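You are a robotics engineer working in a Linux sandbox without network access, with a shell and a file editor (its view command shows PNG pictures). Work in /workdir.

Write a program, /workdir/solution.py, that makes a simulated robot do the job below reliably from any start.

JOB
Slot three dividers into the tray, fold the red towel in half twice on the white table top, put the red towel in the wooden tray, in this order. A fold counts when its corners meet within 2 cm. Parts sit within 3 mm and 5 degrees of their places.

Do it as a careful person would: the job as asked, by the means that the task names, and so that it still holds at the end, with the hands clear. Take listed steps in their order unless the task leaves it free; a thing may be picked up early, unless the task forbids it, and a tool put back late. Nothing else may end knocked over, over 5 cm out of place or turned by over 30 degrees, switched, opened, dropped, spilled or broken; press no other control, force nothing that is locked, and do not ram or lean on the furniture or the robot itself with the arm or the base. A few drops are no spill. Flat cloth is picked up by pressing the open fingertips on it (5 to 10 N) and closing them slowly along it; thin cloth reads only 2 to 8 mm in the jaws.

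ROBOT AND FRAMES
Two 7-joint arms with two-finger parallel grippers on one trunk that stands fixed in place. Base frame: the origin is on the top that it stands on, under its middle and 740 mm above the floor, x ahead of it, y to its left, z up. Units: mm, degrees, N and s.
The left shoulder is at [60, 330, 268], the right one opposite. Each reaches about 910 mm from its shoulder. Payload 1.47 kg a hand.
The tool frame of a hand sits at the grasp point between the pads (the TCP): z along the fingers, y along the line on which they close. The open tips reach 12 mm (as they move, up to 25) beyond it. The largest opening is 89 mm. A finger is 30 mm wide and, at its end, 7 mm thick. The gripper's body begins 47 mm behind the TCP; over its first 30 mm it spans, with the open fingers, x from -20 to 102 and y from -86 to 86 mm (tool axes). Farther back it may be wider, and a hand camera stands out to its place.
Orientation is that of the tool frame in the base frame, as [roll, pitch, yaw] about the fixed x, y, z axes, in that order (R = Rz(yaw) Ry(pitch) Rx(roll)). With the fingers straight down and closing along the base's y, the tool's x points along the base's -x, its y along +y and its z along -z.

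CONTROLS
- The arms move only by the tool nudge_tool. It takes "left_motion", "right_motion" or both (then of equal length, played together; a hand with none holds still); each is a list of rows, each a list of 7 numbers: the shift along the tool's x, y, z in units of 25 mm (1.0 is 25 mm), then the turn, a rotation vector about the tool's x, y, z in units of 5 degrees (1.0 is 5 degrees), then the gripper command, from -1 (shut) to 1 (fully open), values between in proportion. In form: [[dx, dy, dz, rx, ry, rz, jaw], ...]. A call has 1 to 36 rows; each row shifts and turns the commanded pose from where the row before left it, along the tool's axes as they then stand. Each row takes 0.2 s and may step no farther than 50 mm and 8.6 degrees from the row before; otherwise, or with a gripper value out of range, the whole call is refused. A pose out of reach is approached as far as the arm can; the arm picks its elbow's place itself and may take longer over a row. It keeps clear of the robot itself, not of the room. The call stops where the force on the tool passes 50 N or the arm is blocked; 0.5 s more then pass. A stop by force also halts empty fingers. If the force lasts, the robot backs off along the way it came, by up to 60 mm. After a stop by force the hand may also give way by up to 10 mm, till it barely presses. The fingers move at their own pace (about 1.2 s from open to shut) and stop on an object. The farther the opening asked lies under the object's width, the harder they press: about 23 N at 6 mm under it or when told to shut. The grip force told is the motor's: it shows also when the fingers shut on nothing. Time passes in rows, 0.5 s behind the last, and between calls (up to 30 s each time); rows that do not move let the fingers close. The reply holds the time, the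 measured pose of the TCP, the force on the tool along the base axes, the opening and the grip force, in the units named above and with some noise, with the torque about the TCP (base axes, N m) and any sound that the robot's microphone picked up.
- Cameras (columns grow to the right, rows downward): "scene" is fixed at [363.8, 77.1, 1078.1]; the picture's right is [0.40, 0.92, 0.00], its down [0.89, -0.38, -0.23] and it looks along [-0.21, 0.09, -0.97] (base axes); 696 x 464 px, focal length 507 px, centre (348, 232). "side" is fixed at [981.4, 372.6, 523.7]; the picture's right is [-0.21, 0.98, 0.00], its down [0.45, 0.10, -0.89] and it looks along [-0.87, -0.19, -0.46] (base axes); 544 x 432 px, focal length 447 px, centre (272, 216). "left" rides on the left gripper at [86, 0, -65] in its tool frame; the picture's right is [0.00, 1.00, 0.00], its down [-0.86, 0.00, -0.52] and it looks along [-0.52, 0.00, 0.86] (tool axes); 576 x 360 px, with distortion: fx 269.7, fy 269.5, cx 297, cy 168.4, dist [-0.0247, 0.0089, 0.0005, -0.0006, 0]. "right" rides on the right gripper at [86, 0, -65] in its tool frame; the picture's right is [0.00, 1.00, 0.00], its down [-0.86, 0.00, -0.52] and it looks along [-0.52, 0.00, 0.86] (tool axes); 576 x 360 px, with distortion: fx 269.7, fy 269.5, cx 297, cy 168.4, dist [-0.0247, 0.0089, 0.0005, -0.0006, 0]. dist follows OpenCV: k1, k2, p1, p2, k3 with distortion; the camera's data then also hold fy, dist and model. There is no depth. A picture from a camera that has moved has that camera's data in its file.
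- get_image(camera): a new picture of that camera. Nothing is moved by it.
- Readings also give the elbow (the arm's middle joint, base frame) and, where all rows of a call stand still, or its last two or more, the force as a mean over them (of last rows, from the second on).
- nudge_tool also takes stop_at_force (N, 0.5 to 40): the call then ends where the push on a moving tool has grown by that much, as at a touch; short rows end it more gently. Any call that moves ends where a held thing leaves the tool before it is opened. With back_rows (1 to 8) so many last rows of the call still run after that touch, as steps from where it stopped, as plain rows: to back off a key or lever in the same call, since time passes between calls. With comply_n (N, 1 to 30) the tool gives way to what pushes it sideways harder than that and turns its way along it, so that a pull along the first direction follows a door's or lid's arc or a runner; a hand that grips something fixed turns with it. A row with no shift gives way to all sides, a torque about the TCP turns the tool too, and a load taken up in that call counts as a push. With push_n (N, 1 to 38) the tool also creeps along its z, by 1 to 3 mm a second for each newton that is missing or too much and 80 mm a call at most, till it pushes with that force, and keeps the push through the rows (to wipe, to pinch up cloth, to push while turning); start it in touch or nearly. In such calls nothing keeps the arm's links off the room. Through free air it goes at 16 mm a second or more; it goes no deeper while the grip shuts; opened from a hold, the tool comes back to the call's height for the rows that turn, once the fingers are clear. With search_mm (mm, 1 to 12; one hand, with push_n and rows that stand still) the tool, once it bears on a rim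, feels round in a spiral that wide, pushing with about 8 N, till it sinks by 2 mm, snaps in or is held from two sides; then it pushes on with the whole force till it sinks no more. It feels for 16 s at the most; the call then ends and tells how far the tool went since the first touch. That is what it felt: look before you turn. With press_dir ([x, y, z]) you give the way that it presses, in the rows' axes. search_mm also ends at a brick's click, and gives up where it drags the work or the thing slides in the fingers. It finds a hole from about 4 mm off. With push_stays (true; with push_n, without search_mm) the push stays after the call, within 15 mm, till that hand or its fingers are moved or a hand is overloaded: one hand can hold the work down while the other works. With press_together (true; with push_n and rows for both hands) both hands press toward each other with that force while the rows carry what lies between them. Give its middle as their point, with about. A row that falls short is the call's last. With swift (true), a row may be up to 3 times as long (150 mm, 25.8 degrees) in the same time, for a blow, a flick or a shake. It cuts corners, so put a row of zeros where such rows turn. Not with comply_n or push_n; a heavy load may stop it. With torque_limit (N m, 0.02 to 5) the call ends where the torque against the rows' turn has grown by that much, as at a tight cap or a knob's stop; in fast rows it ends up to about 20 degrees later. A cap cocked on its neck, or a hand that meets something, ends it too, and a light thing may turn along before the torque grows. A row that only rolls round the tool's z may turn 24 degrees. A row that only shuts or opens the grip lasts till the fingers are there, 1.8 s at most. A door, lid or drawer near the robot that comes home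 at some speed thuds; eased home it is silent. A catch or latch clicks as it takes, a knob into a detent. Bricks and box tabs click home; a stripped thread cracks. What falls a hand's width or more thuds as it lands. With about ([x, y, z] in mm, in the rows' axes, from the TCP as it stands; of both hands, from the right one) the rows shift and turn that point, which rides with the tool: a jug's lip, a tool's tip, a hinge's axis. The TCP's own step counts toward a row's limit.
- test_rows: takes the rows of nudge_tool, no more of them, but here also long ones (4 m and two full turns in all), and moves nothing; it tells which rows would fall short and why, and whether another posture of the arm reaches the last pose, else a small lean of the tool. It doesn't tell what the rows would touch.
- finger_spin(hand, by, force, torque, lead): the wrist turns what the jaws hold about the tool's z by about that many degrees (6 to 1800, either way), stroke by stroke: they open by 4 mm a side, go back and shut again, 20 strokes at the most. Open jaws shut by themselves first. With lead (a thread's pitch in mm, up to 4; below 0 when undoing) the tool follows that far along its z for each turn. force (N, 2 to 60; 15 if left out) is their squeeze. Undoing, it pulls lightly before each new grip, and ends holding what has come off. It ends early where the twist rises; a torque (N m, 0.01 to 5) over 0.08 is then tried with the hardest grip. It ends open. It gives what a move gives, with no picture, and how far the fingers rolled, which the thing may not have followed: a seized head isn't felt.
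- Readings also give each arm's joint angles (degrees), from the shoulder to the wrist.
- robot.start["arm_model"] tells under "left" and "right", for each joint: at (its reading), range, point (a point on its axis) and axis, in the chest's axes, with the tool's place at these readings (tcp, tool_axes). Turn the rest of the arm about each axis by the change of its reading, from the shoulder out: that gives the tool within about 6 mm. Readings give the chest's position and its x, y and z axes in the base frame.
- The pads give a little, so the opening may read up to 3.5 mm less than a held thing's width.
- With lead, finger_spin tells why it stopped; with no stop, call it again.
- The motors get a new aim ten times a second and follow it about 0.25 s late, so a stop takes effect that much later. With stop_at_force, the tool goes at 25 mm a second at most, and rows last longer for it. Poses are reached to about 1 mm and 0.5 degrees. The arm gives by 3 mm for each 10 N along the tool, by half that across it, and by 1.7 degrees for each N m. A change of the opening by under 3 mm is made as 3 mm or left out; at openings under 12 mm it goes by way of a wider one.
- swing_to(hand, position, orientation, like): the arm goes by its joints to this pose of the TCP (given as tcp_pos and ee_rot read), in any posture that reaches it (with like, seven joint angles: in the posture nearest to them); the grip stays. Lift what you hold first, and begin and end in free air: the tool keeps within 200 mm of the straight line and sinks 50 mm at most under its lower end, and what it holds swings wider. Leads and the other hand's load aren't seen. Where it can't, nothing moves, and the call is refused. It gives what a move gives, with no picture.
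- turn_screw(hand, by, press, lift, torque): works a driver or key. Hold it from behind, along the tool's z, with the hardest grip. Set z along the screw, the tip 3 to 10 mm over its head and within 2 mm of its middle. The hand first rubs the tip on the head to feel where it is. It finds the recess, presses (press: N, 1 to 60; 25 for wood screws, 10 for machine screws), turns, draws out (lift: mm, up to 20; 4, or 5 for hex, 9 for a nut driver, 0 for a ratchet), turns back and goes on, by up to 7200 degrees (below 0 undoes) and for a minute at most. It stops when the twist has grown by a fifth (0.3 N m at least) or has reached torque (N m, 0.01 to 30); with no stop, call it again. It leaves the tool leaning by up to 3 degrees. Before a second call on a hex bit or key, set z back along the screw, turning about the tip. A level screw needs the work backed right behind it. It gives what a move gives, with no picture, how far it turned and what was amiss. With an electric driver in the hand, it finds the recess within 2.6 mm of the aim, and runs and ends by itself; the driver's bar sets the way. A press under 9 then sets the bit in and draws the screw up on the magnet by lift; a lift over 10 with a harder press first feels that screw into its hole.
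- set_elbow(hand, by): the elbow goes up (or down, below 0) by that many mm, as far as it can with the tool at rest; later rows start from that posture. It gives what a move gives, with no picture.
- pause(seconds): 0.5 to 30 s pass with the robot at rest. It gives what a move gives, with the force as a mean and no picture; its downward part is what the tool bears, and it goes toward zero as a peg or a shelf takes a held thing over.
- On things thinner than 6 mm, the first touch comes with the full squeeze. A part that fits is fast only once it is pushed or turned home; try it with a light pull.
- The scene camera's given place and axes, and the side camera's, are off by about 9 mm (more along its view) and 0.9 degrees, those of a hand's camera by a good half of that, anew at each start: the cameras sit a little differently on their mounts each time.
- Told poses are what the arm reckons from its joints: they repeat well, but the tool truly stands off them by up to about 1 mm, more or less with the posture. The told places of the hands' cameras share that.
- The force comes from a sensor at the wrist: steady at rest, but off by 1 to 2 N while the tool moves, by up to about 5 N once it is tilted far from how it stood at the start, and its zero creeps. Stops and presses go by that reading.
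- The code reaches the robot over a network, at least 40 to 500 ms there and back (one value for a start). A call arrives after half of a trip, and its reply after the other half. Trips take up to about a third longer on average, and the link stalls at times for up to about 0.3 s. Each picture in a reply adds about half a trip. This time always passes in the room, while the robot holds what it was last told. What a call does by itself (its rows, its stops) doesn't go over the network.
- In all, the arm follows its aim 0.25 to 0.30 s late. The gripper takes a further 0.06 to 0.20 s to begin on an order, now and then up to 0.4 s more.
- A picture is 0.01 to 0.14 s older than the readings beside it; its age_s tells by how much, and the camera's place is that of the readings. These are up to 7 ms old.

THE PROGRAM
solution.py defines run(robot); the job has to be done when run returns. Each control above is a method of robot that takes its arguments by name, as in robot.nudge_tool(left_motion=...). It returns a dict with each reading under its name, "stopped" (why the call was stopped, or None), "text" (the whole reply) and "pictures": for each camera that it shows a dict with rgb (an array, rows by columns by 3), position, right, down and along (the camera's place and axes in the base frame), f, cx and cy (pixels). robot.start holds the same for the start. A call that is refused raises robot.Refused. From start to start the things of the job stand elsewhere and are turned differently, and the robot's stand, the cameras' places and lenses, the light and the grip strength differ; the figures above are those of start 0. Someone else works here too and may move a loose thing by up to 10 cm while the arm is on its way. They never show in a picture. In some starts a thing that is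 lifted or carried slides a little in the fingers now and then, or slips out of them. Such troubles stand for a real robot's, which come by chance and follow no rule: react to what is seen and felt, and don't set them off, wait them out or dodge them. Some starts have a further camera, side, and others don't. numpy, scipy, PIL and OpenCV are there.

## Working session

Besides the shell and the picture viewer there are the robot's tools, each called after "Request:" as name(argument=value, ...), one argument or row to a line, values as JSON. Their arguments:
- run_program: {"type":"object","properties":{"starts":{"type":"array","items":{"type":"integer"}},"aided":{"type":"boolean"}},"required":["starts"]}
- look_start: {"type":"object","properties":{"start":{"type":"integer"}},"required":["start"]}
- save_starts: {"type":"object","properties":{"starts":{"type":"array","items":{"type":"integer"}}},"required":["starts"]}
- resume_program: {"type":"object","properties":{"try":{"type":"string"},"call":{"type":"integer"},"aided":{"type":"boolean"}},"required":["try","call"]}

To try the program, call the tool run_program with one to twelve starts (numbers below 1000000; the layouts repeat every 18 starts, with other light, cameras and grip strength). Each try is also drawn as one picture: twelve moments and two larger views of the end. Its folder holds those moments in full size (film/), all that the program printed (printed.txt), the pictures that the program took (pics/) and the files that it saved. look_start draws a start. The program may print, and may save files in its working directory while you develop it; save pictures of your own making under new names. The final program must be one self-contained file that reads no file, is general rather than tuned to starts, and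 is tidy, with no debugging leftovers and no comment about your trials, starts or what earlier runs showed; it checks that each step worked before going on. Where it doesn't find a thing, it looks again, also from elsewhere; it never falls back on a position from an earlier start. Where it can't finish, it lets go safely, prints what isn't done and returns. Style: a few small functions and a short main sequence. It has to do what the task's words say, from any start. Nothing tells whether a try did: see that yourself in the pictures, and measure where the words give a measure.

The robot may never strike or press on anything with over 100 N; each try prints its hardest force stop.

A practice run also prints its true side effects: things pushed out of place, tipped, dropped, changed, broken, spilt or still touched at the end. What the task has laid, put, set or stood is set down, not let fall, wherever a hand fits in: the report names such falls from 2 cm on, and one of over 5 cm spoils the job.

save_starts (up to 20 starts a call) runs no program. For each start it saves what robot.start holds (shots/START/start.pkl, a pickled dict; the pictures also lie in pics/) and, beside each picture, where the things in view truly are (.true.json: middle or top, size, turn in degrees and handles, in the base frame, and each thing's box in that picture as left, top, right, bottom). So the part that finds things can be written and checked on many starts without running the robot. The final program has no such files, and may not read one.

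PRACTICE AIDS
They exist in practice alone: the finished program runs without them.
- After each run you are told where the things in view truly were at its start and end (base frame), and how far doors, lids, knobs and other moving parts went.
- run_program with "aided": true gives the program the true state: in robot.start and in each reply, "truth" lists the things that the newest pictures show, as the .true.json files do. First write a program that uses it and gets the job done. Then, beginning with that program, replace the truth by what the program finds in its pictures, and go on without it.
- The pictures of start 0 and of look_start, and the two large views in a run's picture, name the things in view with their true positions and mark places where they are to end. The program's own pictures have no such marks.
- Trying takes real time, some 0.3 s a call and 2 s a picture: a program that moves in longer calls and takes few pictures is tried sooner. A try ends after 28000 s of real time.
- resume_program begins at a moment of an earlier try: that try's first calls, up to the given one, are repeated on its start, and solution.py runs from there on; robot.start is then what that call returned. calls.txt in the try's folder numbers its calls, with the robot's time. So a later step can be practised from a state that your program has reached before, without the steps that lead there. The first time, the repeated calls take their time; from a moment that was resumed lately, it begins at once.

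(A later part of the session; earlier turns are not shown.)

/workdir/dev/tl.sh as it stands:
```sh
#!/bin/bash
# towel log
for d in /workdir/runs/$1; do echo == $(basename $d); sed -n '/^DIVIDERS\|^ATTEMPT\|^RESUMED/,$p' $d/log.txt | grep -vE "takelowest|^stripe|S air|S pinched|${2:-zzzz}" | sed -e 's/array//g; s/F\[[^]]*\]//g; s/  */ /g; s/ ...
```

Request:
run_program(
  starts=[0,3,8,9,13,17,1,2,4,5,12,16],
  aided=true,
)

```text
start 0: the program ran to its end; ended at 595 s after 306 calls; force stops 0; side effects: none; picture: runs/108_start0/film.png
truly, at the start (base frame, mm): tray divider middle [280.0, -180.0, 30.0], turned 178.0 degrees; tray divider middle [281.0, -140.0, 30.0], turned 178.0 degrees; tray divider middle [282.0, -100.0, 30.0], turned 178.0 degrees; red towel middle [234.0, 113.0, 22.0], its own corners [[336.0, 174.0, 1.0], [249.0, 229.0, 1.0], [83.0, 60.0, 1.0], [291.0, 15.0, 1.0]], 28% lying open; white table top top [100.0, 200.0, 0.0], turned 90.0 degrees; wooden tray top [274.0, 550.0, 6.0], turned 90.0 degrees; wooden tray middle [222.0, 550.0, 20.0], turned 90.0 degrees; slotted block middle [281.0, -140.0, 11.0], turned 178.0 degrees
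truly, at the end (base frame, mm): tray divider middle [146.0, 553.0, 30.0], turned -90.0 degrees; tray divider middle [111.0, 555.0, 30.0], turned -91.0 degrees; tray divider middle [76.0, 554.0, 30.0], turned -90.0 degrees; red towel middle [325.0, 148.0, 6.0], its own corners [[435.0, 200.0, 5.0], [438.0, 203.0, 6.0], [432.0, 236.0, 7.0], [433.0, 198.0, 2.0]], 26% lying open; white table top top [100.0, 200.0, 0.0], turned 90.0 degrees; wooden tray top [276.0, 553.0, 6.0], turned 90.0 degrees; slotted block middle [281.0, -140.0, 11.0], turned 178.0 degrees
crashed

start 3: the program ran to its end; ended at 542 s after 303 calls; force stops 0; side effects: lt towel is still touched; picture: runs/108_start3/film.png
truly, at the start (base frame, mm): tray divider middle [258.0, -259.0, 30.0], turned 168.0 degrees; tray divider middle [267.0, -220.0, 30.0], turned 168.0 degrees; tray divider middle [275.0, -181.0, 30.0], turned 168.0 degrees; red towel middle [214.0, 59.0, 20.0], its own corners [[311.0, 133.0, 1.0], [210.0, 167.0, 1.0], [68.0, -6.0, 1.0], [228.0, -105.0, 1.0]], 30% lying open; white table top top [100.0, 200.0, 0.0], turned 90.0 degrees; wooden tray top [274.0, 550.0, 6.0], turned 90.0 degrees; slotted block middle [267.0, -220.0, 11.0], turned 168.0 degrees; wooden tray middle [222.0, 550.0, 20.0], turned 90.0 degrees
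truly, at the end (base frame, mm): tray divider middle [145.0, 555.0, 30.0], turned -90.0 degrees; tray divider middle [110.0, 554.0, 30.0], turned -90.0 degrees; tray divider middle [75.0, 555.0, 30.0], turned -90.0 degrees; red towel middle [340.0, -55.0, 348.0], its own corners [[341.0, -103.0, 573.0], [329.0, -165.0, 345.0], [365.0, -9.0, 95.0], [306.0, -90.0, 202.0]], 10% lying open; white table top top [100.0, 200.0, 0.0], turned 90.0 degrees; wooden tray top [275.0, 554.0, 6.0], turned 90.0 degrees; wooden tray middle [223.0, 554.0, 20.0], turned 90.0 degrees
crashed

start 8: the program ran to its end; ended at 519 s after 282 calls; force stops 0; side effects: lt towel is still touched; picture: runs/108_start8/film.png
truly, at the start (base frame, mm): tray divider middle [262.0, -159.0, 30.0], turned 145.0 degrees; tray divider middle [284.0, -126.0, 30.0], turned 145.0 degrees; tray divider middle [307.0, -93.0, 30.0], turned 145.0 degrees; red towel middle [210.0, 162.0, 20.0], its own corners [[270.0, 258.0, 1.0], [165.0, 260.0, 3.0], [83.0, 53.0, 1.0], [297.0, 104.0, 1.0]], 28% lying open; white table top top [100.0, 200.0, 0.0], turned 90.0 degrees; wooden tray top [274.0, 550.0, 6.0], turned 90.0 degrees; wooden tray middle [222.0, 550.0, 20.0], turned 90.0 degrees; slotted block middle [284.0, -126.0, 11.0], turned 145.0 degrees
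truly, at the end (base frame, mm): tray divider middle [144.0, 550.0, 30.0], turned -90.0 degrees; tray divider middle [109.0, 550.0, 30.0], turned -90.0 degrees; tray divider middle [73.0, 550.0, 30.0], turned -90.0 degrees; red towel middle [250.0, 140.0, 74.0], its own corners [[273.0, -122.0, 92.0], [330.0, 39.0, 1.0], [259.0, 404.0, 121.0], [243.0, 293.0, 64.0]], 22% lying open; white table top top [100.0, 200.0, 0.0], turned 90.0 degrees; wooden tray top [274.0, 550.0, 6.0], turned 90.0 degrees; slotted block middle [284.0, -126.0, 11.0], turned 145.0 degrees; wooden tray middle [222.0, 550.0, 20.0], turned 90.0 degrees
crashed

start 9: the program ran to its end; ended at 695 s after 320 calls; force stops 0; side effects: none; picture: runs/108_start9/film.png
truly, at the start (base frame, mm): tray divider middle [294.0, -148.0, 30.0], turned 160.0 degrees; tray divider middle [308.0, -110.0, 30.0], turned 160.0 degrees; tray divider middle [322.0, -72.0, 30.0], turned 160.0 degrees; red towel middle [235.0, 147.0, 19.0], its own corners [[316.0, 213.0, 1.0], [206.0, 245.0, 1.0], [103.0, 62.0, 1.0], [262.0, 0.0, 1.0]], 27% lying open; white table top top [100.0, 200.0, 0.0], turned 90.0 degrees; wooden tray top [274.0, 550.0, 6.0], turned 90.0 degrees; wooden tray middle [222.0, 550.0, 20.0], turned 90.0 degrees; slotted block middle [308.0, -110.0, 11.0], turned 160.0 degrees
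truly, at the end (base frame, mm): tray divider middle [144.0, 552.0, 30.0], turned -90.0 degrees; tray divider middle [108.0, 553.0, 30.0], turned -90.0 degrees; tray divider middle [73.0, 553.0, 30.0], turned -90.0 degrees; red towel middle [287.0, 549.0, 15.0], its own corners [[378.0, 631.0, 7.0], [377.0, 637.0, 14.0], [378.0, 629.0, 18.0], [401.0, 584.0, 19.0]], 25% lying open; white table top top [100.0, 200.0, 0.0], turned 90.0 degrees; wooden tray top [274.0, 552.0, 6.0], turned 90.0 degrees; wooden tray middle [221.0, 552.0, 20.0], turned 90.0 degrees
crashed

start 13: the program ran to its end; ended at 509 s after 277 calls; force stops 0; side effects: lt towel is still touched; picture: runs/108_start13/film.png
truly, at the start (base frame, mm): tray divider middle [318.0, -179.0, 30.0], turned -177.0 degrees; tray divider middle [315.0, -139.0, 30.0], turned -177.0 degrees; tray divider middle [313.0, -99.0, 30.0], turned -177.0 degrees; red towel middle [181.0, 156.0, 20.0], its own corners [[283.0, 217.0, 1.0], [199.0, 269.0, 1.0], [53.0, 121.0, 1.0], [138.0, 0.0, 1.0]], 26% lying open; white table top top [100.0, 200.0, 0.0], turned 90.0 degrees; wooden tray top [274.0, 550.0, 6.0], turned 90.0 degrees; wooden tray middle [222.0, 550.0, 20.0], turned 90.0 degrees; slotted block middle [315.0, -139.0, 11.0], turned -177.0 degrees
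truly, at the end (base frame, mm): tray divider middle [144.0, 558.0, 30.0], turned -91.0 degrees; tray divider middle [109.0, 558.0, 30.0], turned -91.0 degrees; tray divider middle [74.0, 558.0, 30.0], turned -91.0 degrees; red towel middle [260.0, 142.0, 59.0], its own corners [[261.0, -127.0, 119.0], [289.0, 90.0, 1.0], [261.0, 406.0, 128.0], [249.0, 145.0, 8.0]], 21% lying open; white table top top [100.0, 200.0, 0.0], turned 90.0 degrees; wooden tray top [274.0, 555.0, 6.0], turned 89.0 degrees; slotted block middle [315.0, -139.0, 11.0], turned -177.0 degrees; wooden tray middle [221.0, 556.0, 20.0], turned 89.0 degrees
crashed

start 17: the program ran to its end; ended at 687 s after 451 calls; force stops 0; side effects: none; picture: runs/108_start17/film.png
truly, at the start (base frame, mm): tray divider middle [301.0, -268.0, 30.0], turned 165.0 degrees; tray divider middle [312.0, -229.0, 30.0], turned 165.0 degrees; tray divider middle [322.0, -191.0, 30.0], turned 165.0 degrees; red towel middle [182.0, 146.0, 20.0], its own corners [[288.0, 191.0, 1.0], [175.0, 245.0, 1.0], [37.0, 114.0, 1.0], [213.0, 84.0, 42.0]], 26% lying open; white table top top [100.0, 200.0, 0.0], turned 90.0 degrees; wooden tray top [274.0, 550.0, 6.0], turned 90.0 degrees; wooden tray middle [222.0, 550.0, 20.0], turned 90.0 degrees; slotted block middle [312.0, -229.0, 11.0], turned 165.0 degrees
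truly, at the end (base frame, mm): tray divider middle [130.0, 545.0, 30.0], turned -89.0 degrees; tray divider middle [94.0, 545.0, 30.0], turned -89.0 degrees; tray divider middle [60.0, 545.0, 30.0], turned -89.0 degrees; red towel middle [182.0, 146.0, 20.0], its own corners [[288.0, 191.0, 1.0], [175.0, 245.0, 1.0], [37.0, 114.0, 1.0], [213.0, 84.0, 42.0]], 26% lying open; white table top top [100.0, 200.0, 0.0], turned 90.0 degrees; wooden tray top [260.0, 548.0, 6.0], turned 91.0 degrees; wooden tray middle [208.0, 547.0, 20.0], turned 91.0 degrees
crashed

start 1: the program ran to its end; ended at 744 s after 397 calls; force stops 0; side effects: none; picture: runs/108_start1/film.png
truly, at the start (base frame, mm): tray divider middle [252.0, 208.0, 30.0], turned -15.0 degrees; tray divider middle [242.0, 169.0, 30.0], turned -15.0 degrees; tray divider middle [232.0, 130.0, 30.0], turned -15.0 degrees; red towel middle [175.0, -136.0, 20.0], its own corners [[95.0, -208.0, 1.0], [210.0, -229.0, 1.0], [315.0, -55.0, 1.0], [97.0, 13.0, 1.0]], 31% lying open; white table top top [300.0, -200.0, 0.0], turned -90.0 degrees; wooden tray top [126.0, -550.0, 6.0], turned -90.0 degrees; slotted block middle [242.0, 169.0, 11.0], turned -15.0 degrees; wooden tray middle [178.0, -550.0, 20.0], turned -90.0 degrees
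truly, at the end (base frame, mm): tray divider middle [256.0, -555.0, 30.0], turned -90.0 degrees; tray divider middle [291.0, -554.0, 30.0], turned -90.0 degrees; tray divider middle [326.0, -555.0, 30.0], turned -90.0 degrees; red towel middle [331.0, -166.0, 8.0], its own corners [[461.0, -259.0, 7.0], [424.0, -208.0, 1.0], [437.0, -206.0, 1.0], [440.0, -202.0, 3.0]], 26% lying open; white table top top [300.0, -200.0, 0.0], turned -90.0 degrees; wooden tray top [126.0, -555.0, 6.0], turned -90.0 degrees; slotted block middle [242.0, 169.0, 11.0], turned -15.0 degrees
crashed

start 2: the program ran to its end; ended at 642 s after 342 calls; force stops 0; side effects: lt towel is still touched; picture: runs/108_start2/film.png
truly, at the start (base frame, mm): tray divider middle [136.0, 160.0, 30.0], turned 22.0 degrees; tray divider middle [151.0, 123.0, 30.0], turned 22.0 degrees; tray divider middle [167.0, 86.0, 30.0], turned 22.0 degrees; red towel middle [188.0, -98.0, 20.0], its own corners [[94.0, -147.0, 5.0], [196.0, -199.0, 1.0], [335.0, -49.0, 1.0], [130.0, -23.0, 3.0]], 25% lying open; white table top top [300.0, -200.0, 0.0], turned -90.0 degrees; wooden tray top [126.0, -550.0, 6.0], turned -90.0 degrees; wooden tray middle [178.0, -550.0, 20.0], turned -90.0 degrees
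truly, at the end (base frame, mm): tray divider middle [291.0, -551.0, 30.0], turned -90.0 degrees; tray divider middle [326.0, -550.0, 30.0], turned -90.0 degrees; tray divider middle [256.0, -550.0, 30.0], turned -90.0 degrees; red towel middle [305.0, -131.0, 15.0], its own corners [[413.0, -287.0, 6.0], [392.0, 1.0, 79.0], [398.0, 36.0, 2.0], [405.0, -287.0, 1.0]], 48% lying open; white table top top [300.0, -200.0, 0.0], turned -90.0 degrees; wooden tray top [126.0, -550.0, 6.0], turned -90.0 degrees; slotted block middle [151.0, 124.0, 11.0], turned 22.0 degrees
crashed

start 4: the program ran to its end; ended at 514 s after 289 calls; force stops 0; side effects: none; picture: runs/108_start4/film.png
truly, at the start (base frame, mm): tray divider middle [161.0, 178.0, 30.0], turned -3.0 degrees; tray divider middle [159.0, 138.0, 30.0], turned -3.0 degrees; tray divider middle [157.0, 98.0, 30.0], turned -3.0 degrees; red towel middle [282.0, -118.0, 19.0], its own corners [[170.0, -180.0, 14.0], [279.0, -217.0, 1.0], [411.0, -76.0, 1.0], [257.0, 4.0, 1.0]], 23% lying open; white table top top [300.0, -200.0, 0.0], turned -90.0 degrees; wooden tray top [126.0, -550.0, 6.0], turned -90.0 degrees; wooden tray middle [178.0, -550.0, 20.0], turned -90.0 degrees; slotted block middle [159.0, 138.0, 11.0], turned -3.0 degrees
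truly, at the end (base frame, mm): tray divider middle [256.0, -551.0, 30.0], turned -90.0 degrees; tray divider middle [290.0, -551.0, 30.0], turned -90.0 degrees; tray divider middle [325.0, -550.0, 30.0], turned -90.0 degrees; red towel middle [280.0, -116.0, 18.0], its own corners [[170.0, -180.0, 14.0], [278.0, -218.0, 1.0], [412.0, -76.0, 1.0], [253.0, 12.0, 1.0]], 24% lying open; white table top top [300.0, -200.0, 0.0], turned -90.0 degrees; wooden tray top [125.0, -550.0, 6.0], turned -90.0 degrees
crashed

start 5: the program ran to its end; ended at 639 s after 311 calls; force stops 0; side effects: lt towel is still touched; picture: runs/108_start5/film.png
truly, at the start (base frame, mm): tray divider middle [172.0, 185.0, 30.0], turned 5.0 degrees; tray divider middle [175.0, 145.0, 30.0], turned 5.0 degrees; tray divider middle [179.0, 105.0, 30.0], turned 5.0 degrees; red towel middle [281.0, -111.0, 21.0], its own corners [[197.0, -195.0, 1.0], [283.0, -211.0, 1.0], [407.0, -25.0, 1.0], [284.0, 44.0, 1.0]], 25% lying open; white table top top [300.0, -200.0, 0.0], turned -90.0 degrees; wooden tray top [125.0, -550.0, 6.0], turned -90.0 degrees; wooden tray middle [178.0, -550.0, 20.0], turned -90.0 degrees; slotted block middle [175.0, 145.0, 11.0], turned 5.0 degrees
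truly, at the end (base frame, mm): tray divider middle [256.0, -557.0, 30.0], turned -91.0 degrees; tray divider middle [291.0, -557.0, 30.0], turned -91.0 degrees; tray divider middle [327.0, -559.0, 30.0], turned -90.0 degrees; red towel middle [303.0, -133.0, 16.0], its own corners [[411.0, -292.0, 9.0], [395.0, 4.0, 83.0], [394.0, 34.0, 5.0], [400.0, -289.0, 7.0]], 47% lying open; white table top top [300.0, -200.0, 0.0], turned -90.0 degrees; wooden tray top [126.0, -555.0, 6.0], turned -91.0 degrees; slotted block middle [175.0, 144.0, 11.0], turned 5.0 degrees
crashed

start 12: the program ran to its end; ended at 528 s after 239 calls; force stops 0; side effects: lt towel is still touched; picture: runs/108_start12/film.png
truly, at the start (base frame, mm): tray divider middle [264.0, 251.0, 30.0], turned -23.0 degrees; tray divider middle [248.0, 214.0, 30.0], turned -23.0 degrees; tray divider middle [233.0, 177.0, 30.0], turned -23.0 degrees; red towel middle [256.0, -124.0, 19.0], its own corners [[168.0, -205.0, 1.0], [268.0, -232.0, 1.0], [390.0, -51.0, 1.0], [231.0, 59.0, 1.0]], 30% lying open; white table top top [300.0, -200.0, 0.0], turned -90.0 degrees; wooden tray top [126.0, -550.0, 6.0], turned -90.0 degrees; slotted block middle [248.0, 214.0, 11.0], turned -23.0 degrees; wooden tray middle [178.0, -550.0, 20.0], turned -90.0 degrees
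truly, at the end (base frame, mm): tray divider middle [255.0, -552.0, 30.0], turned -90.0 degrees; tray divider middle [292.0, -554.0, 30.0], turned -90.0 degrees; tray divider middle [326.0, -553.0, 30.0], turned 90.0 degrees; red towel middle [326.0, -192.0, 342.0], its own corners [[265.0, -191.0, 93.0], [382.0, -160.0, 197.0], [340.0, -245.0, 586.0], [326.0, -209.0, 322.0]], 9% lying open; white table top top [300.0, -200.0, 0.0], turned -90.0 degrees; wooden tray top [126.0, -553.0, 6.0], turned -90.0 degrees
crashed

start 16: the program ran to its end; ended at 787 s after 377 calls; force stops 0; side effects: none; picture: runs/108_start16/film.png
truly, at the start (base frame, mm): tray divider middle [202.0, 131.0, 30.0], turned -27.0 degrees; tray divider middle [184.0, 96.0, 30.0], turned -27.0 degrees; tray divider middle [166.0, 60.0, 30.0], turned -27.0 degrees; red towel middle [237.0, -160.0, 19.0], its own corners [[176.0, -231.0, 1.0], [275.0, -259.0, 1.0], [335.0, -42.0, 1.0], [170.0, -8.0, 1.0]], 27% lying open; white table top top [300.0, -250.0, 0.0], turned -90.0 degrees; wooden tray top [125.0, -600.0, 6.0], turned -90.0 degrees; wooden tray middle [178.0, -600.0, 20.0], turned -90.0 degrees; slotted block middle [184.0, 96.0, 11.0], turned -27.0 degrees
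truly, at the end (base frame, mm): tray divider middle [257.0, -601.0, 30.0], turned 90.0 degrees; tray divider middle [327.0, -601.0, 30.0], turned 90.0 degrees; tray divider middle [292.0, -601.0, 30.0], turned 90.0 degrees; red towel middle [329.0, -148.0, 7.0], its own corners [[441.0, -198.0, 3.0], [441.0, -202.0, 5.0], [439.0, -235.0, 5.0], [436.0, -199.0, 1.0]], 26% lying open; white table top top [300.0, -250.0, 0.0], turned -90.0 degrees; wooden tray top [126.0, -600.0, 6.0], turned -90.0 degrees; slotted block middle [184.0, 95.0, 11.0], turned -27.0 degrees
crashed
```

```bash
cd /workdir; for s in 0 9 1 16 2 5; do dev/tl.sh "108_start$s" 'genexpr|^lowest|^tray|^rim|^seated| P |File|raise|\^|Traceback|^ *(try|if|for|take|names|packet,|fold|return|span|height) |^front|^seeming|frontend|takecorner' 170; done
```

```text
== 108_start0
DIVIDERS 177.6 101
ATTEMPT 1 177.6 101
 T #20 findtowel c 107 ([[336,174,1],[249,229,1],[83,60,1],[291,15,1]],0.28,71.0,'spread',277)
 S heap c 112 | l [220 80 52 -57 0 0] w10.4  
length 295.66
length 542.98
SETBACK the towel is not in view 289.7 161
 T #34 setback c 162 ([[260,-134,128],[320,130,7],[260,417,127],[395,200,1]],0.27,144.0,'spread',551)
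ATTEMPT 1.1 289.7 162
length 532.30
prelook Corner(point=([411.8,202.5]),inward=-176.52,name=3,flaw=0.67,gap=2.82)
corner Corner(point=([405.9,206.3]),inward=-172.06,name=3,flaw=0.60,gap=1.81)
STOP 367.3 stopped in row 12 (left hand): the held thing left the tool; the commanded pose is now the measured one
 S closed c 201 | l [373 191 27 143 0 0] w2.4 | r [ 196 -120 75 -85 0 0] w2.0 
 S taut 370 c 208 | l [350 335 400 85 0 0] w2.4 | r [350 -34 400 -85 0 0] w2.0 
REFUSED right [333.6 210. 155.4 0. 15. 0. ]
SHORT 406.5 right hand out of reach,approached as far as the arm can: row 4 (row 4: the arm would meet the other arm; short by 5.0 mm and 0.0 degrees)
corner Corner(point=([426. ,304.1]),inward=-153.20,name=2,flaw=0.68,gap=1.85)
 S closed c 224 | l [194 312 84 85 1 0] w2.4 | r [399 282 26 -18 0 0] w2.8 
 S taut 282 c 229 | l [350 291 480 -85 0 0] w2.4 | r [350 10 479 -85 0 0] w2.8 
 T #43 curtain c 232 ([[546,312,56],[557,-2,58],[573,-5,429],[539,312,420]],0.08,458.0,'spread',490)
 T #44 firstfold c 241 ([[455,317,-106],[449,0,-108],[221,-4,3],[132,294,1]],0.67,25.0,'spread',445)
ends {'left': ([337.1,291. ]),'right': ([337.4,18. ])} 0.07 318.00
 S closed c 251 | l [342 291 26 90 0 0] w2.4 | r [343 20 26 -90 0 1] w2.8 
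 S taut 283 c 256 | l [350 291 270 85 0 0] w2.4 | r [350 10 271 -85 0 0] w2.8 
 T #46 double c 259 ([[526,312,26],[520,-6,23],[508,-12,26],[518,309,24]],0.04,242.0,'spread',324)
 T #47 secondfold c 268 ([[406,316,8],[411,-4,2],[407,-9,1],[407,313,2]],0.51,8.0,'spread',325)
rect [302.9 152. ] 0.32 [212.7 323. ] 0.98
 S closed c 275 | l [ 206 24 27 -180 0 1] w7.6 | r [370 29 28 1 -10 -1] w7.1 
 S again c 279 | l [ 205 29 27 -180 0 1] w6.9 | r [370 29 28 1 -10 -1] w7.1 
 T #48 secondfold c 282 ([[424,269,8],[407,-2,79],[406,8,68],[423,268,2]],0.43,92.0,'spread',281)
behind 0.0
 T #49 secondfold c 286 ([[434,193,8],[407,78,68],[406,89,57],[433,193,2]],0.31,81.0,'spread',135)
 T #50 secondfold c 287 ([[434,193,8],[407,78,68],[406,89,57],[433,193,2]],0.31,81.0,'spread',135)
seen {'left': ([221. ,222.1]),'right': ([433.3,199. ])} bite 37.99
 T #51 seepacket c 297 ([[434,199,7],[435,200,15],[430,176,22],[432,197,2]],0.26,26.0,'spread',29)
packet [325.1 130.8] -5.77 [206.3 157.7] 0.97 [435.5 197.7] [ 3. 12.] 0.97
 T #52 seepacket c 305 ([[435,200,5],[438,203,6],[432,236,7],[433,198,2]],0.26,31.0,'spread',38)
packet [326. 158.9] -5.58 [210.7 169.6] 0.93 [439.3 232.4] [ 6. -1.5] 0.58
FOLDED False 594.3 305
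SETBACK its corners did not meet 594.3 305
 T #53 setback c 306 ([[435,200,5],[438,203,6],[432,236,7],[433,198,2]],0.26,31.0,'spread',38)
ATTEMPT 1.2 594.3 306
 try: f(robot)
 fold_and_stow(rig,tray)
 names,first = take_edge(rig,side)
 take_up(rig,side)
<run_path>.Late

== 108_start9
DIVIDERS 156.1 78
ATTEMPT 1 156.1 78
 T #16 findtowel c 84 ([[316,213,1],[206,245,1],[103,62,1],[262,0,1]],0.27,65.0,'spread',261)
 S heap c 89 | l [250 110 52 -49 0 0] w2.5  
length 322.40
length 533.00
SETBACK the towel is not in view 288.8 146
 T #33 setback c 147 ([[261,-125,128],[287,114,1],[260,417,125],[405,203,1]],0.27,147.0,'spread',542)
ATTEMPT 1.1 288.8 147
length 520.78
prelook Corner(point=([411.6,204.9]),inward=-175.58,name=3,flaw=0.61,gap=5.65)
corner Corner(point=([403.6,204.7]),inward=-174.35,name=3,flaw=0.55,gap=2.82)
 S closed c 185 | l [369 192 26 141 0 0] w4.5 | r [ 196 -114 75 -85 0 0] w1.5 
 S taut 364 c 191 | l [349 332 400 85 0 0] w2.5 | r [350 -33 400 -85 0 0] w1.5 
REFUSED right [333.6 210. 155.4 0. 15. 0. ]
SHORT 415.9 right hand out of reach,approached as far as the arm can: row 4 (row 4: the arm would meet the other arm; short by 12.0 mm and 0.0 degrees)
corner Corner(point=([426.7,301.8]),inward=-153.28,name=2,flaw=0.60,gap=0.0)
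 S closed c 207 | l [196 308 84 85 0 0] w2.5 | r [399 280 26 -18 0 0] w2.5 
 S taut 282 c 212 | l [349 290 480 -85 0 0] w2.5 | r [349 10 480 -85 0 0] w2.5 
 T #42 curtain c 215 ([[538,312,58],[541,2,57],[572,-3,426],[537,312,422]],0.08,457.0,'spread',485)
 T #43 firstfold c 224 ([[456,318,-105],[459,0,-109],[203,-9,2],[132,291,1]],0.66,26.0,'spread',451)
ends {'left': ([336.7,290. ]),'right': ([337.4,20. ])} 0.14 315.00
 S closed c 234 | l [343 290 26 90 0 0] w2.8 | r [343 22 26 -90 -1 0] w2.5 
 S taut 283 c 239 | l [350 290 270 85 0 0] w2.8 | r [349 10 271 -85 0 0] w2.5 
 T #45 double c 242 ([[526,312,27],[528,-6,24],[504,-12,25],[518,310,24]],0.05,242.0,'spread',324)
 T #46 secondfold c 251 ([[408,316,2],[413,-7,3],[412,-10,1],[409,314,1]],0.51,7.0,'spread',326)
rect [304.6 151.7] 0.62 [212.5 322.4] 0.98
 S closed c 258 | l [ 210 24 27 -180 0 1] w6.8 | r [371 31 28 1 -10 -1] w5.5 
 T #47 secondfold c 261 ([[423,272,3],[402,-3,82],[408,8,76],[424,272,1]],0.43,96.0,'spread',287)
behind 0.0
 T #48 secondfold c 265 ([[429,199,3],[402,77,73],[408,88,67],[429,198,1]],0.29,86.0,'spread',143)
 T #49 secondfold c 266 ([[429,199,3],[402,77,73],[408,87,67],[429,198,1]],0.29,86.0,'spread',143)
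seen {'left': ([212.,215.]),'right': ([427.8,203. ])} bite 37.70
 T #50 seepacket c 276 ([[429,204,3],[429,202,18],[428,176,22],[429,203,1]],0.26,25.0,'spread',34)
packet [323.9 130.3] -3.25 [205.1 156.1] 0.97 [429.1 202.7] [-0.3 9. ] 1.22
 T #51 seepacket c 284 ([[427,224,3],[430,227,14],[430,209,21],[428,223,1]],0.26,24.0,'spread',24)
packet [329.4 142.8] 1.93 [205.3 158.3] 0.98 [429.8 224.9] [ 0. 12.] 0.44
 T #52 seepacket c 292 ([[427,224,3],[430,228,12],[430,215,17],[428,223,1]],0.26,24.0,'spread',18)
packet [329.2 143.4] 2.30 [204.9 157.9] 0.98 [428.9 226.2] [ 0. 10.5] 0.37
FOLDED True 634.2 292
 S closed c 302 | l [291 140 30 92 0 0] w12.8 | r [ 492 -487 440 -20 0 0] w29.5 
 T #54 hanging c 306 ([[415,217,76],[424,226,80],[437,219,87],[407,181,51]],0.07,246.0,'spread',60)
 T #55 laid c 314 ([[379,630,7],[378,636,14],[379,629,18],[401,581,23]],0.22,44.0,'spread',60)
 T #56 seepacket c 319 ([[378,631,7],[377,637,14],[378,629,18],[401,584,19]],0.25,45.0,'spread',58)
packet [296.6 544.5] -1.84 [196.5 179.8] 0.89 [379.3 634.7] [2.7 7.6] 0.35
STOWED False 693.4 319
SETBACK it did not stay folded in the tray 693.4 319
 T #57 setback c 320 ([[378,631,7],[377,637,14],[378,629,18],[401,584,19]],0.25,45.0,'spread',58)
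ATTEMPT 1.2 693.4 320
 try: f(robot)
 fold_and_stow(rig,tray)
 names,first = take_edge(rig,side)
 take_up(rig,side)
<run_path>.Late

== 108_start1
DIVIDERS 150.0 96
ATTEMPT 1 150.0 96
 T #20 findtowel c 102 ([[95,-208,1],[210,-229,1],[315,-55,1],[97,13,1]],0.31,61.0,'spread',267)
 S heap c 107  | r [220 -91 52 57 0 0] w0.0 
 S heap c 110  | r [219 -90 42 56 0 0] w0.0 
 S closed c 115  | r [221 -89 27 56 1 0] w10.6 
length 425.06
length 531.58
prelook Corner(point=([ 395.8,-243. ]),inward=167.61,name=3,flaw=0.63,gap=4.27)
corner Corner(point=([ 385.8,-234.2]),inward=167.16,name=3,flaw=0.61,gap=1.70)
 S closed c 176 | l [196 120 76 85 0 0] w1.5 | r [ 353 -217 27 -147 0 0] w4.2 
 S taut 376 c 184 | l [350 38 400 85 0 0] w1.5 | r [ 351 -338 400 -85 0 0] w3.0 
corner Corner(point=([ 420.9,-264. ]),inward=163.38,name=2,flaw=0.68,gap=0.0)
 S closed c 198 | l [ 389 -248 27 28 0 -1] w4.6 | r [ 195 -314 85 -85 0 0] w3.0 
 S taut 282 c 203 | l [350 -9 480 85 0 0] w2.3 | r [ 350 -290 481 85 0 0] w3.0 
 T #36 curtain c 206 ([[518,-307,54],[548,8,58],[573,4,427],[535,-313,424]],0.09,457.0,'spread',488)
 T #37 firstfold c 215 ([[468,-307,5],[482,4,1],[210,3,3],[130,-288,1]],0.81,26.0,'spread',457)
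ends {'left': ([289.7,-19. ]),'right': ([ 289.3,-288. ])} -0.08 314.00
 S closed c 223 | l [296 -22 27 90 0 0] w2.3 | r [ 295 -288 27 -90 0 0] w0.0 
SETBACK the long edges were not caught 403.5 224
 T #38 setback c 225 ([[453,-320,1],[461,3,1],[250,12,8],[142,-274,1]],0.71,33.0,'spread',422)
ATTEMPT 1.1 403.5 225
length 393.61
length 523.10
prelook Corner(point=([386.5,-58.5]),inward=-172.21,name=3,flaw=1.43,gap=5.65)
corner Corner(point=([ 408. ,-224.5]),inward=169.60,name=1,flaw=0.68,gap=1.14)
 S closed c 288 | l [196 114 76 85 0 0] w1.9 | r [ 374 -207 27 -145 0 0] w2.7 
 S taut 358 c 293 | l [350 29 400 85 0 0] w1.9 | r [ 350 -329 400 -85 0 0] w2.7 
REFUSED left [ 333.6 -210. 155.4 0. 15. 0. ]
SHORT 550.3 left hand out of reach,approached as far as the arm can: row 4 (row 4: the arm would meet the other arm; short by 15.0 mm and 0.0 degrees)
corner Corner(point=([ 412.7,-240.1]),inward=167.07,name=0,flaw=0.49,gap=2.82)
 S closed c 309 | l [ 380 -225 27 32 0 -1] w4.9 | r [ 195 -305 85 -85 0 0] w2.7 
 S taut 282 c 314 | l [350 -9 481 85 0 0] w2.3 | r [ 350 -291 479 85 0 0] w2.7 
 T #54 curtain c 317 ([[561,3,424],[535,-310,425],[520,-314,57],[554,0,56]],0.08,455.0,'spread',486)
 T #55 firstfold c 326 ([[239,2,7],[137,-255,1],[547,-316,1],[550,0,2]],0.85,30.0,'spread',485)
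ends {'left': ([339.8,-19. ]),'right': ([ 337.4,-286. ])} -0.51 312.01
STOP 621.5 stopped in row 12 (left hand): the held thing left the tool; the commanded pose is now the measured one
 S closed c 335 | l [338 -21 27 90 0 0] w2.3 | r [ 336 -285 27 -91 0 0] w2.3 
 S taut 277 c 339 | l [350 -12 270 85 0 0] w2.3 | r [ 349 -288 270 -85 -1 0] w2.3 
 T #56 double c 342 ([[499,12,28],[507,-309,24],[518,-314,22],[517,6,23]],0.05,241.0,'spread',326)
 T #57 secondfold c 351 ([[408,5,1],[399,-317,1],[408,-321,2],[416,2,3]],0.51,19.0,'spread',326)
rect [ 309.9 -153.6] -1.57 [208.5 322.2] 0.98
 S closed c 358 | l [376 -34 28 0 -10 1] w8.7 | r [219 -21 28 180 0 -1] w12.9 
 S again c 362 | l [376 -37 28 -1 -10 1] w8.7 | r [218 -24 28 180 0 -1] w13.3 
 S again c 366 | l [376 -39 28 -1 -10 1] w9.1 | r [218 -26 28 180 0 -1] w13.3 
 S again c 370 | l [375 -40 28 -1 -10 0] w9.1 | r [ 218 -27 28 -180 0 -1] w13.3 
 T #58 secondfold c 373 ([[390,-9,65],[417,-270,1],[431,-267,1],[395,2,76]],0.44,91.0,'spread',283)
behind 13.23
 T #59 secondfold c 377 ([[391,-88,55],[421,-198,1],[435,-195,1],[395,-77,66]],0.31,81.0,'spread',140)
 T #60 secondfold c 378 ([[391,-87,55],[421,-198,1],[435,-195,1],[395,-76,66]],0.31,81.0,'spread',141)
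seen {'right': ([ 227.9,-227.8]),'left': ([ 431.8,-197.7])} bite 41.11
 T #61 seepacket c 388 ([[424,-175,22],[422,-204,1],[435,-202,1],[433,-196,16]],0.26,28.0,'spread',35)
packet [ 320.8 -132.1] 7.38 [213.6 160.9] 0.98 [ 435.1 -198.5] [ 6.9 16.8] 0.85
 T #62 seepacket c 396 ([[461,-259,7],[424,-208,1],[437,-206,1],[440,-202,3]],0.26,32.0,'spread',63)
packet [ 334.5 -191.3] 10.76 [212.4 180.5] 0.84 [ 459. -258.9] [-2.8 1.8] 0.62
FOLDED False 743.1 396
SETBACK its corners did not meet 743.1 396
 T #63 setback c 397 ([[461,-259,7],[424,-208,1],[437,-206,1],[440,-202,3]],0.26,32.0,'spread',63)
ATTEMPT 1.2 743.1 397
 try: f(robot)
 fold_and_stow(rig,tray)
 names,first = take_edge(rig,side)
 take_up(rig,side)
<run_path>.Late

== 108_start16
DIVIDERS 161.3 79
ATTEMPT 1 161.3 79
 T #17 findtowel c 85 ([[176,-231,1],[275,-259,1],[335,-42,1],[170,-8,1]],0.27,58.0,'spread',272)
 S heap c 90  | r [260 -90 52 51 0 0] w2.5 
length 366.36
length 439.90
length 439.50
length 528.70
SETBACK the towel is not in view 431.4 225
 T #56 setback c 226 ([[261,127,130],[339,-62,6],[261,-412,129],[390,-198,2]],0.26,148.0,'spread',539)
ATTEMPT 1.1 431.4 226
length 528.20
prelook Corner(point=([402.1,-79.1]),inward=-177.88,name=1,flaw=0.68,gap=2.98)
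corner Corner(point=([ 394.3,-206.1]),inward=175.51,name=3,flaw=0.68,gap=1.58)
 S closed c 264 | l [195 118 75 85 0 0] w1.7 | r [ 360 -194 27 -140 0 0] w2.5 
 S taut 370 c 271 | l [351 35 400 85 0 0] w1.7 | r [ 350 -334 400 -85 0 0] w2.5 
REFUSED left [ 333.6 -210. 155.4 0. 15. 0. ]
SHORT 549.3 left hand out of reach,approached as far as the arm can: row 4 (row 4: the arm would meet the other arm; short by 8.0 mm and 0.0 degrees)
corner Corner(point=([ 421.9,-266.8]),inward=161.77,name=2,flaw=0.68,gap=0.0)
REFUSED left [ 389.6 -247.2 120. 26.8 0. 0. ]
 S closed c 289 | l [ 390 -250 27 27 0 0] w4.5 | r [ 194 -310 84 -85 0 0] w2.5 
 S taut 282 c 294 | l [350 -9 480 85 0 0] w2.5 | r [ 349 -290 480 85 0 0] w2.5 
 T #65 curtain c 297 ([[551,-315,56],[542,4,57],[572,2,423],[536,-311,423]],0.08,456.0,'spread',485)
 T #66 firstfold c 306 ([[540,-317,1],[539,5,1],[173,3,8],[158,-310,1]],0.91,35.0,'spread',494)
ends {'left': ([317.6,-18. ]),'right': ([ 321.1,-289. ])} 0.74 316.02
 S closed c 314 | l [322 -20 26 91 0 0] w2.5 | r [ 327 -288 27 -90 0 0] w2.8 
 S taut 283 c 319 | l [350 -10 271 85 -1 0] w2.5 | r [ 351 -290 270 -85 0 0] w2.8 
 T #67 double c 322 ([[528,-315,25],[528,6,24],[511,11,24],[515,-311,23]],0.05,241.0,'spread',326)
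 T #68 secondfold c 331 ([[411,-320,2],[420,3,1],[411,7,1],[409,-315,1]],0.51,17.0,'spread',327)
rect [ 306.8 -153.5] -1.28 [218.1 324.7] 0.99
 S closed c 338 | l [380 -32 29 0 -10 1] w6.4 | r [211 -22 28 180 0 -1] w11.2 
 S again c 342 | l [380 -33 29 0 -10 1] w6.4 | r [210 -25 27 180 0 -1] w11.2 
 S again c 346 | l [380 -33 29 0 -10 1] w6.4 | r [210 -26 27 180 0 -1] w11.5 
 S again c 350 | l [380 -33 29 0 -10 1] w6.4 | r [211 -27 27 180 0 -1] w10.9 
 T #69 secondfold c 353 ([[433,-269,3],[407,2,81],[405,-8,70],[427,-270,1]],0.44,94.0,'spread',284)
behind 0.0
 T #70 secondfold c 357 ([[440,-196,3],[407,-77,71],[405,-87,60],[434,-197,1]],0.31,85.0,'spread',141)
 T #71 secondfold c 358 ([[440,-196,3],[407,-77,71],[405,-87,60],[434,-197,1]],0.31,85.0,'spread',141)
seen {'right': ([ 238.2,-229.2]),'left': ([ 439. ,-200.1])} bite 39.80
 T #72 seepacket c 368 ([[441,-197,3],[440,-200,12],[433,-170,22],[435,-198,1]],0.26,25.0,'spread',35)
packet [ 329.4 -130.7] 6.50 [207.3 158.4] 0.97 [ 441.9 -197.4] [ 5.6 10.7] 1.14
 T #73 seepacket c 376 ([[441,-198,3],[441,-202,5],[439,-235,5],[436,-199,1]],0.26,37.0,'spread',37)
packet [ 330.5 -161.6] 7.14 [212.6 168.5] 0.91 [ 444.3 -232.1] [ 6. -1.5] 0.52
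FOLDED False 786.1 376
SETBACK its corners did not meet 786.1 376
 T #74 setback c 377 ([[441,-198,3],[441,-202,5],[439,-235,5],[436,-199,1]],0.26,37.0,'spread',37)
ATTEMPT 1.2 786.1 377
 try: f(robot)
 fold_and_stow(rig,tray)
 names,first = take_edge(rig,side)
 take_up(rig,side)
<run_path>.Late

== 108_start2
DIVIDERS 131.7 77
ATTEMPT 1 131.7 77
 T #17 findtowel c 83 ([[94,-147,5],[196,-199,1],[335,-49,1],[130,-23,3]],0.25,69.0,'spread',260)
 S heap c 88  | r [219 -50 52 61 0 0] w2.8 
length 376.10
length 448.49
length 433.61
length 445.69
length 544.08
prelook Corner(point=([ 406.1,-203.1]),inward=176.95,name=3,flaw=0.85,gap=4.43)
corner Corner(point=([ 395.1,-201.3]),inward=175.78,name=3,flaw=0.65,gap=1.54)
 S closed c 255 | l [194 126 76 85 0 0] w1.6 | r [ 360 -189 26 -139 0 0] w2.8 
 S taut 370 c 262 | l [350 35 400 85 0 0] w1.6 | r [ 350 -335 400 -85 0 0] w2.8 
REFUSED left [ 333.6 -210. 155.4 0. 15. 0. ]
SHORT 484.4 left hand out of reach,approached as far as the arm can: row 4 (row 4: the arm would meet the other arm; short by 5.0 mm and 0.0 degrees)
corner Corner(point=([ 416.9,-301.9]),inward=154.71,name=2,flaw=0.65,gap=1.25)
 S closed c 278 | l [ 389 -280 27 20 0 0] w3.1 | r [ 195 -312 85 -85 0 0] w2.8 
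 S taut 282 c 283 | l [351 -10 480 85 0 0] w3.1 | r [ 350 -291 480 85 0 0] w2.8 
 T #63 curtain c 286 ([[556,-308,57],[530,-7,60],[571,3,423],[530,-312,430]],0.09,454.0,'spread',480)
 T #64 firstfold c 295 ([[543,-319,5],[534,-19,1],[217,6,3],[120,-286,1]],0.88,22.0,'spread',492)
ends {'left': ([329.5,-18. ]),'right': ([ 324.4,-287. ])} -1.08 314.05
 S closed c 303 | l [334 -20 26 89 0 0] w4.3 | r [ 330 -287 26 -91 0 0] w2.5 
 S taut 277 c 307 | l [349 -12 270 85 0 0] w2.5 | r [ 349 -288 271 -85 0 0] w2.5 
 T #65 double c 310 ([[546,-307,28],[510,-13,38],[505,12,24],[518,-310,25]],0.07,242.0,'spread',322)
 T #66 secondfold c 319 ([[409,-320,6],[401,-21,2],[410,7,1],[401,-317,1]],0.51,19.0,'spread',327)
rect [ 304.5 -152.5] -1.94 [217.4 323.3] 0.98
 S closed c 326 | l [368 -33 29 -1 -10 1] w12.1 | r [ 212 -21 27 -180 0 -1] w12.4 
 S again c 330 | l [367 -36 29 -1 -9 0] w11.5 | r [ 212 -25 27 -180 0 -1] w12.1 
 S again c 334 | l [367 -37 29 -1 -10 0] w12.4 | r [ 212 -25 27 -180 -1 -1] w11.5 
 S again c 338 | l [367 -39 29 -1 -9 0] w12.1 | r [ 211 -26 27 -180 0 -1] w10.8 
 T #67 secondfold c 341 ([[413,-287,6],[392,1,79],[398,36,2],[405,-287,1]],0.48,95.0,'spread',323)
behind 43.89
SETBACK the lower layer was left behind 641.4 341
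 T #68 setback c 342 ([[413,-287,6],[392,1,79],[398,36,2],[405,-287,1]],0.48,95.0,'spread',323)
ATTEMPT 1.1 641.4 342
 try: f(robot)
 fold_and_stow(rig,tray)
 names,first = take_edge(rig,side)
 take_up(rig,side)
<run_path>.Late

== 108_start5
DIVIDERS 160.8 84
ATTEMPT 1 160.8 84
 T #18 findtowel c 90 ([[197,-195,1],[283,-211,1],[407,-25,1],[284,44,1]],0.25,62.0,'spread',270)
 S heap c 95  | r [300 -70 52 47 0 0] w2.6 
length 362.39
length 441.84
length 447.05
length 526.93
prelook Corner(point=([ 411.1,-178.7]),inward=-176.67,name=3,flaw=0.74,gap=34.59)
corner Corner(point=([ 400.6,-160.2]),inward=-179.54,name=3,flaw=0.67,gap=14.95)
 S closed c 226 | l [196 118 76 85 0 0] w1.9 | r [ 356 -152 27 -135 0 0] w2.6 
 S taut 358 c 231 | l [350 30 400 85 0 0] w1.9 | r [ 350 -329 399 -85 0 0] w2.6 
REFUSED left [ 333.6 -210. 155.4 0. 15. 0. ]
SHORT 482.1 left hand out of reach,approached as far as the arm can: row 4 (row 4: the arm would meet the other arm; short by 18.0 mm and 0.0 degrees)
corner Corner(point=([ 396.9,-248. ]),inward=166.77,name=2,flaw=0.59,gap=0.0)
 S closed c 247 | l [ 364 -232 26 32 0 0] w2.9 | r [ 195 -305 85 -85 1 0] w2.6 
 S taut 276 c 251 | l [350 -12 480 85 0 0] w2.9 | r [ 350 -288 479 85 0 0] w2.6 
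 T #54 curtain c 254 ([[525,-313,56],[560,-5,59],[571,-2,426],[551,-310,421]],0.08,458.0,'spread',485)
 T #55 firstfold c 263 ([[549,-325,1],[500,-7,1],[186,0,17],[163,-306,1]],0.88,33.0,'spread',487)
ends {'left': ([332.2,-24. ]),'right': ([ 328.8,-295. ])} -0.70 316.02
 S closed c 271 | l [337 -26 26 89 0 0] w2.9 | r [ 334 -294 26 -91 0 0] w2.9 
 S taut 283 c 276 | l [350 -9 270 85 0 0] w2.9 | r [ 350 -290 271 -85 0 0] w2.6 
 T #56 double c 279 ([[521,-315,25],[509,4,40],[505,12,25],[522,-300,33]],0.05,242.0,'spread',327)
 T #57 secondfold c 288 ([[409,-322,11],[405,-6,3],[408,6,1],[398,-315,7]],0.5,19.0,'spread',328)
rect [ 306. -154.] -1.54 [216.5 324. ] 0.99
 S closed c 295 | l [375 -33 29 -1 -10 1] w12.2 | r [ 213 -20 27 -180 0 -2] w12.8 
 S again c 299 | l [374 -35 29 -1 -10 0] w12.2 | r [212 -25 27 180 0 -1] w12.5 
 S again c 303 | l [373 -37 29 -1 -10 0] w11.5 | r [212 -25 27 180 0 -1] w12.5 
 S again c 307 | l [373 -38 29 -1 -10 0] w12.5 | r [ 213 -26 27 -180 0 -1] w12.5 
 T #58 secondfold c 310 ([[411,-292,9],[395,4,83],[394,34,5],[400,-289,7]],0.47,98.0,'spread',326)
behind 42.59
SETBACK the lower layer was left behind 637.4 310
 T #59 setback c 311 ([[411,-292,9],[395,4,83],[394,34,5],[400,-289,7]],0.47,98.0,'spread',326)
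ATTEMPT 1.1 637.4 311
 try: f(robot)
 fold_and_stow(rig,tray)
 names,first = take_edge(rig,side)
 take_up(rig,side)
<run_path>.Late
```

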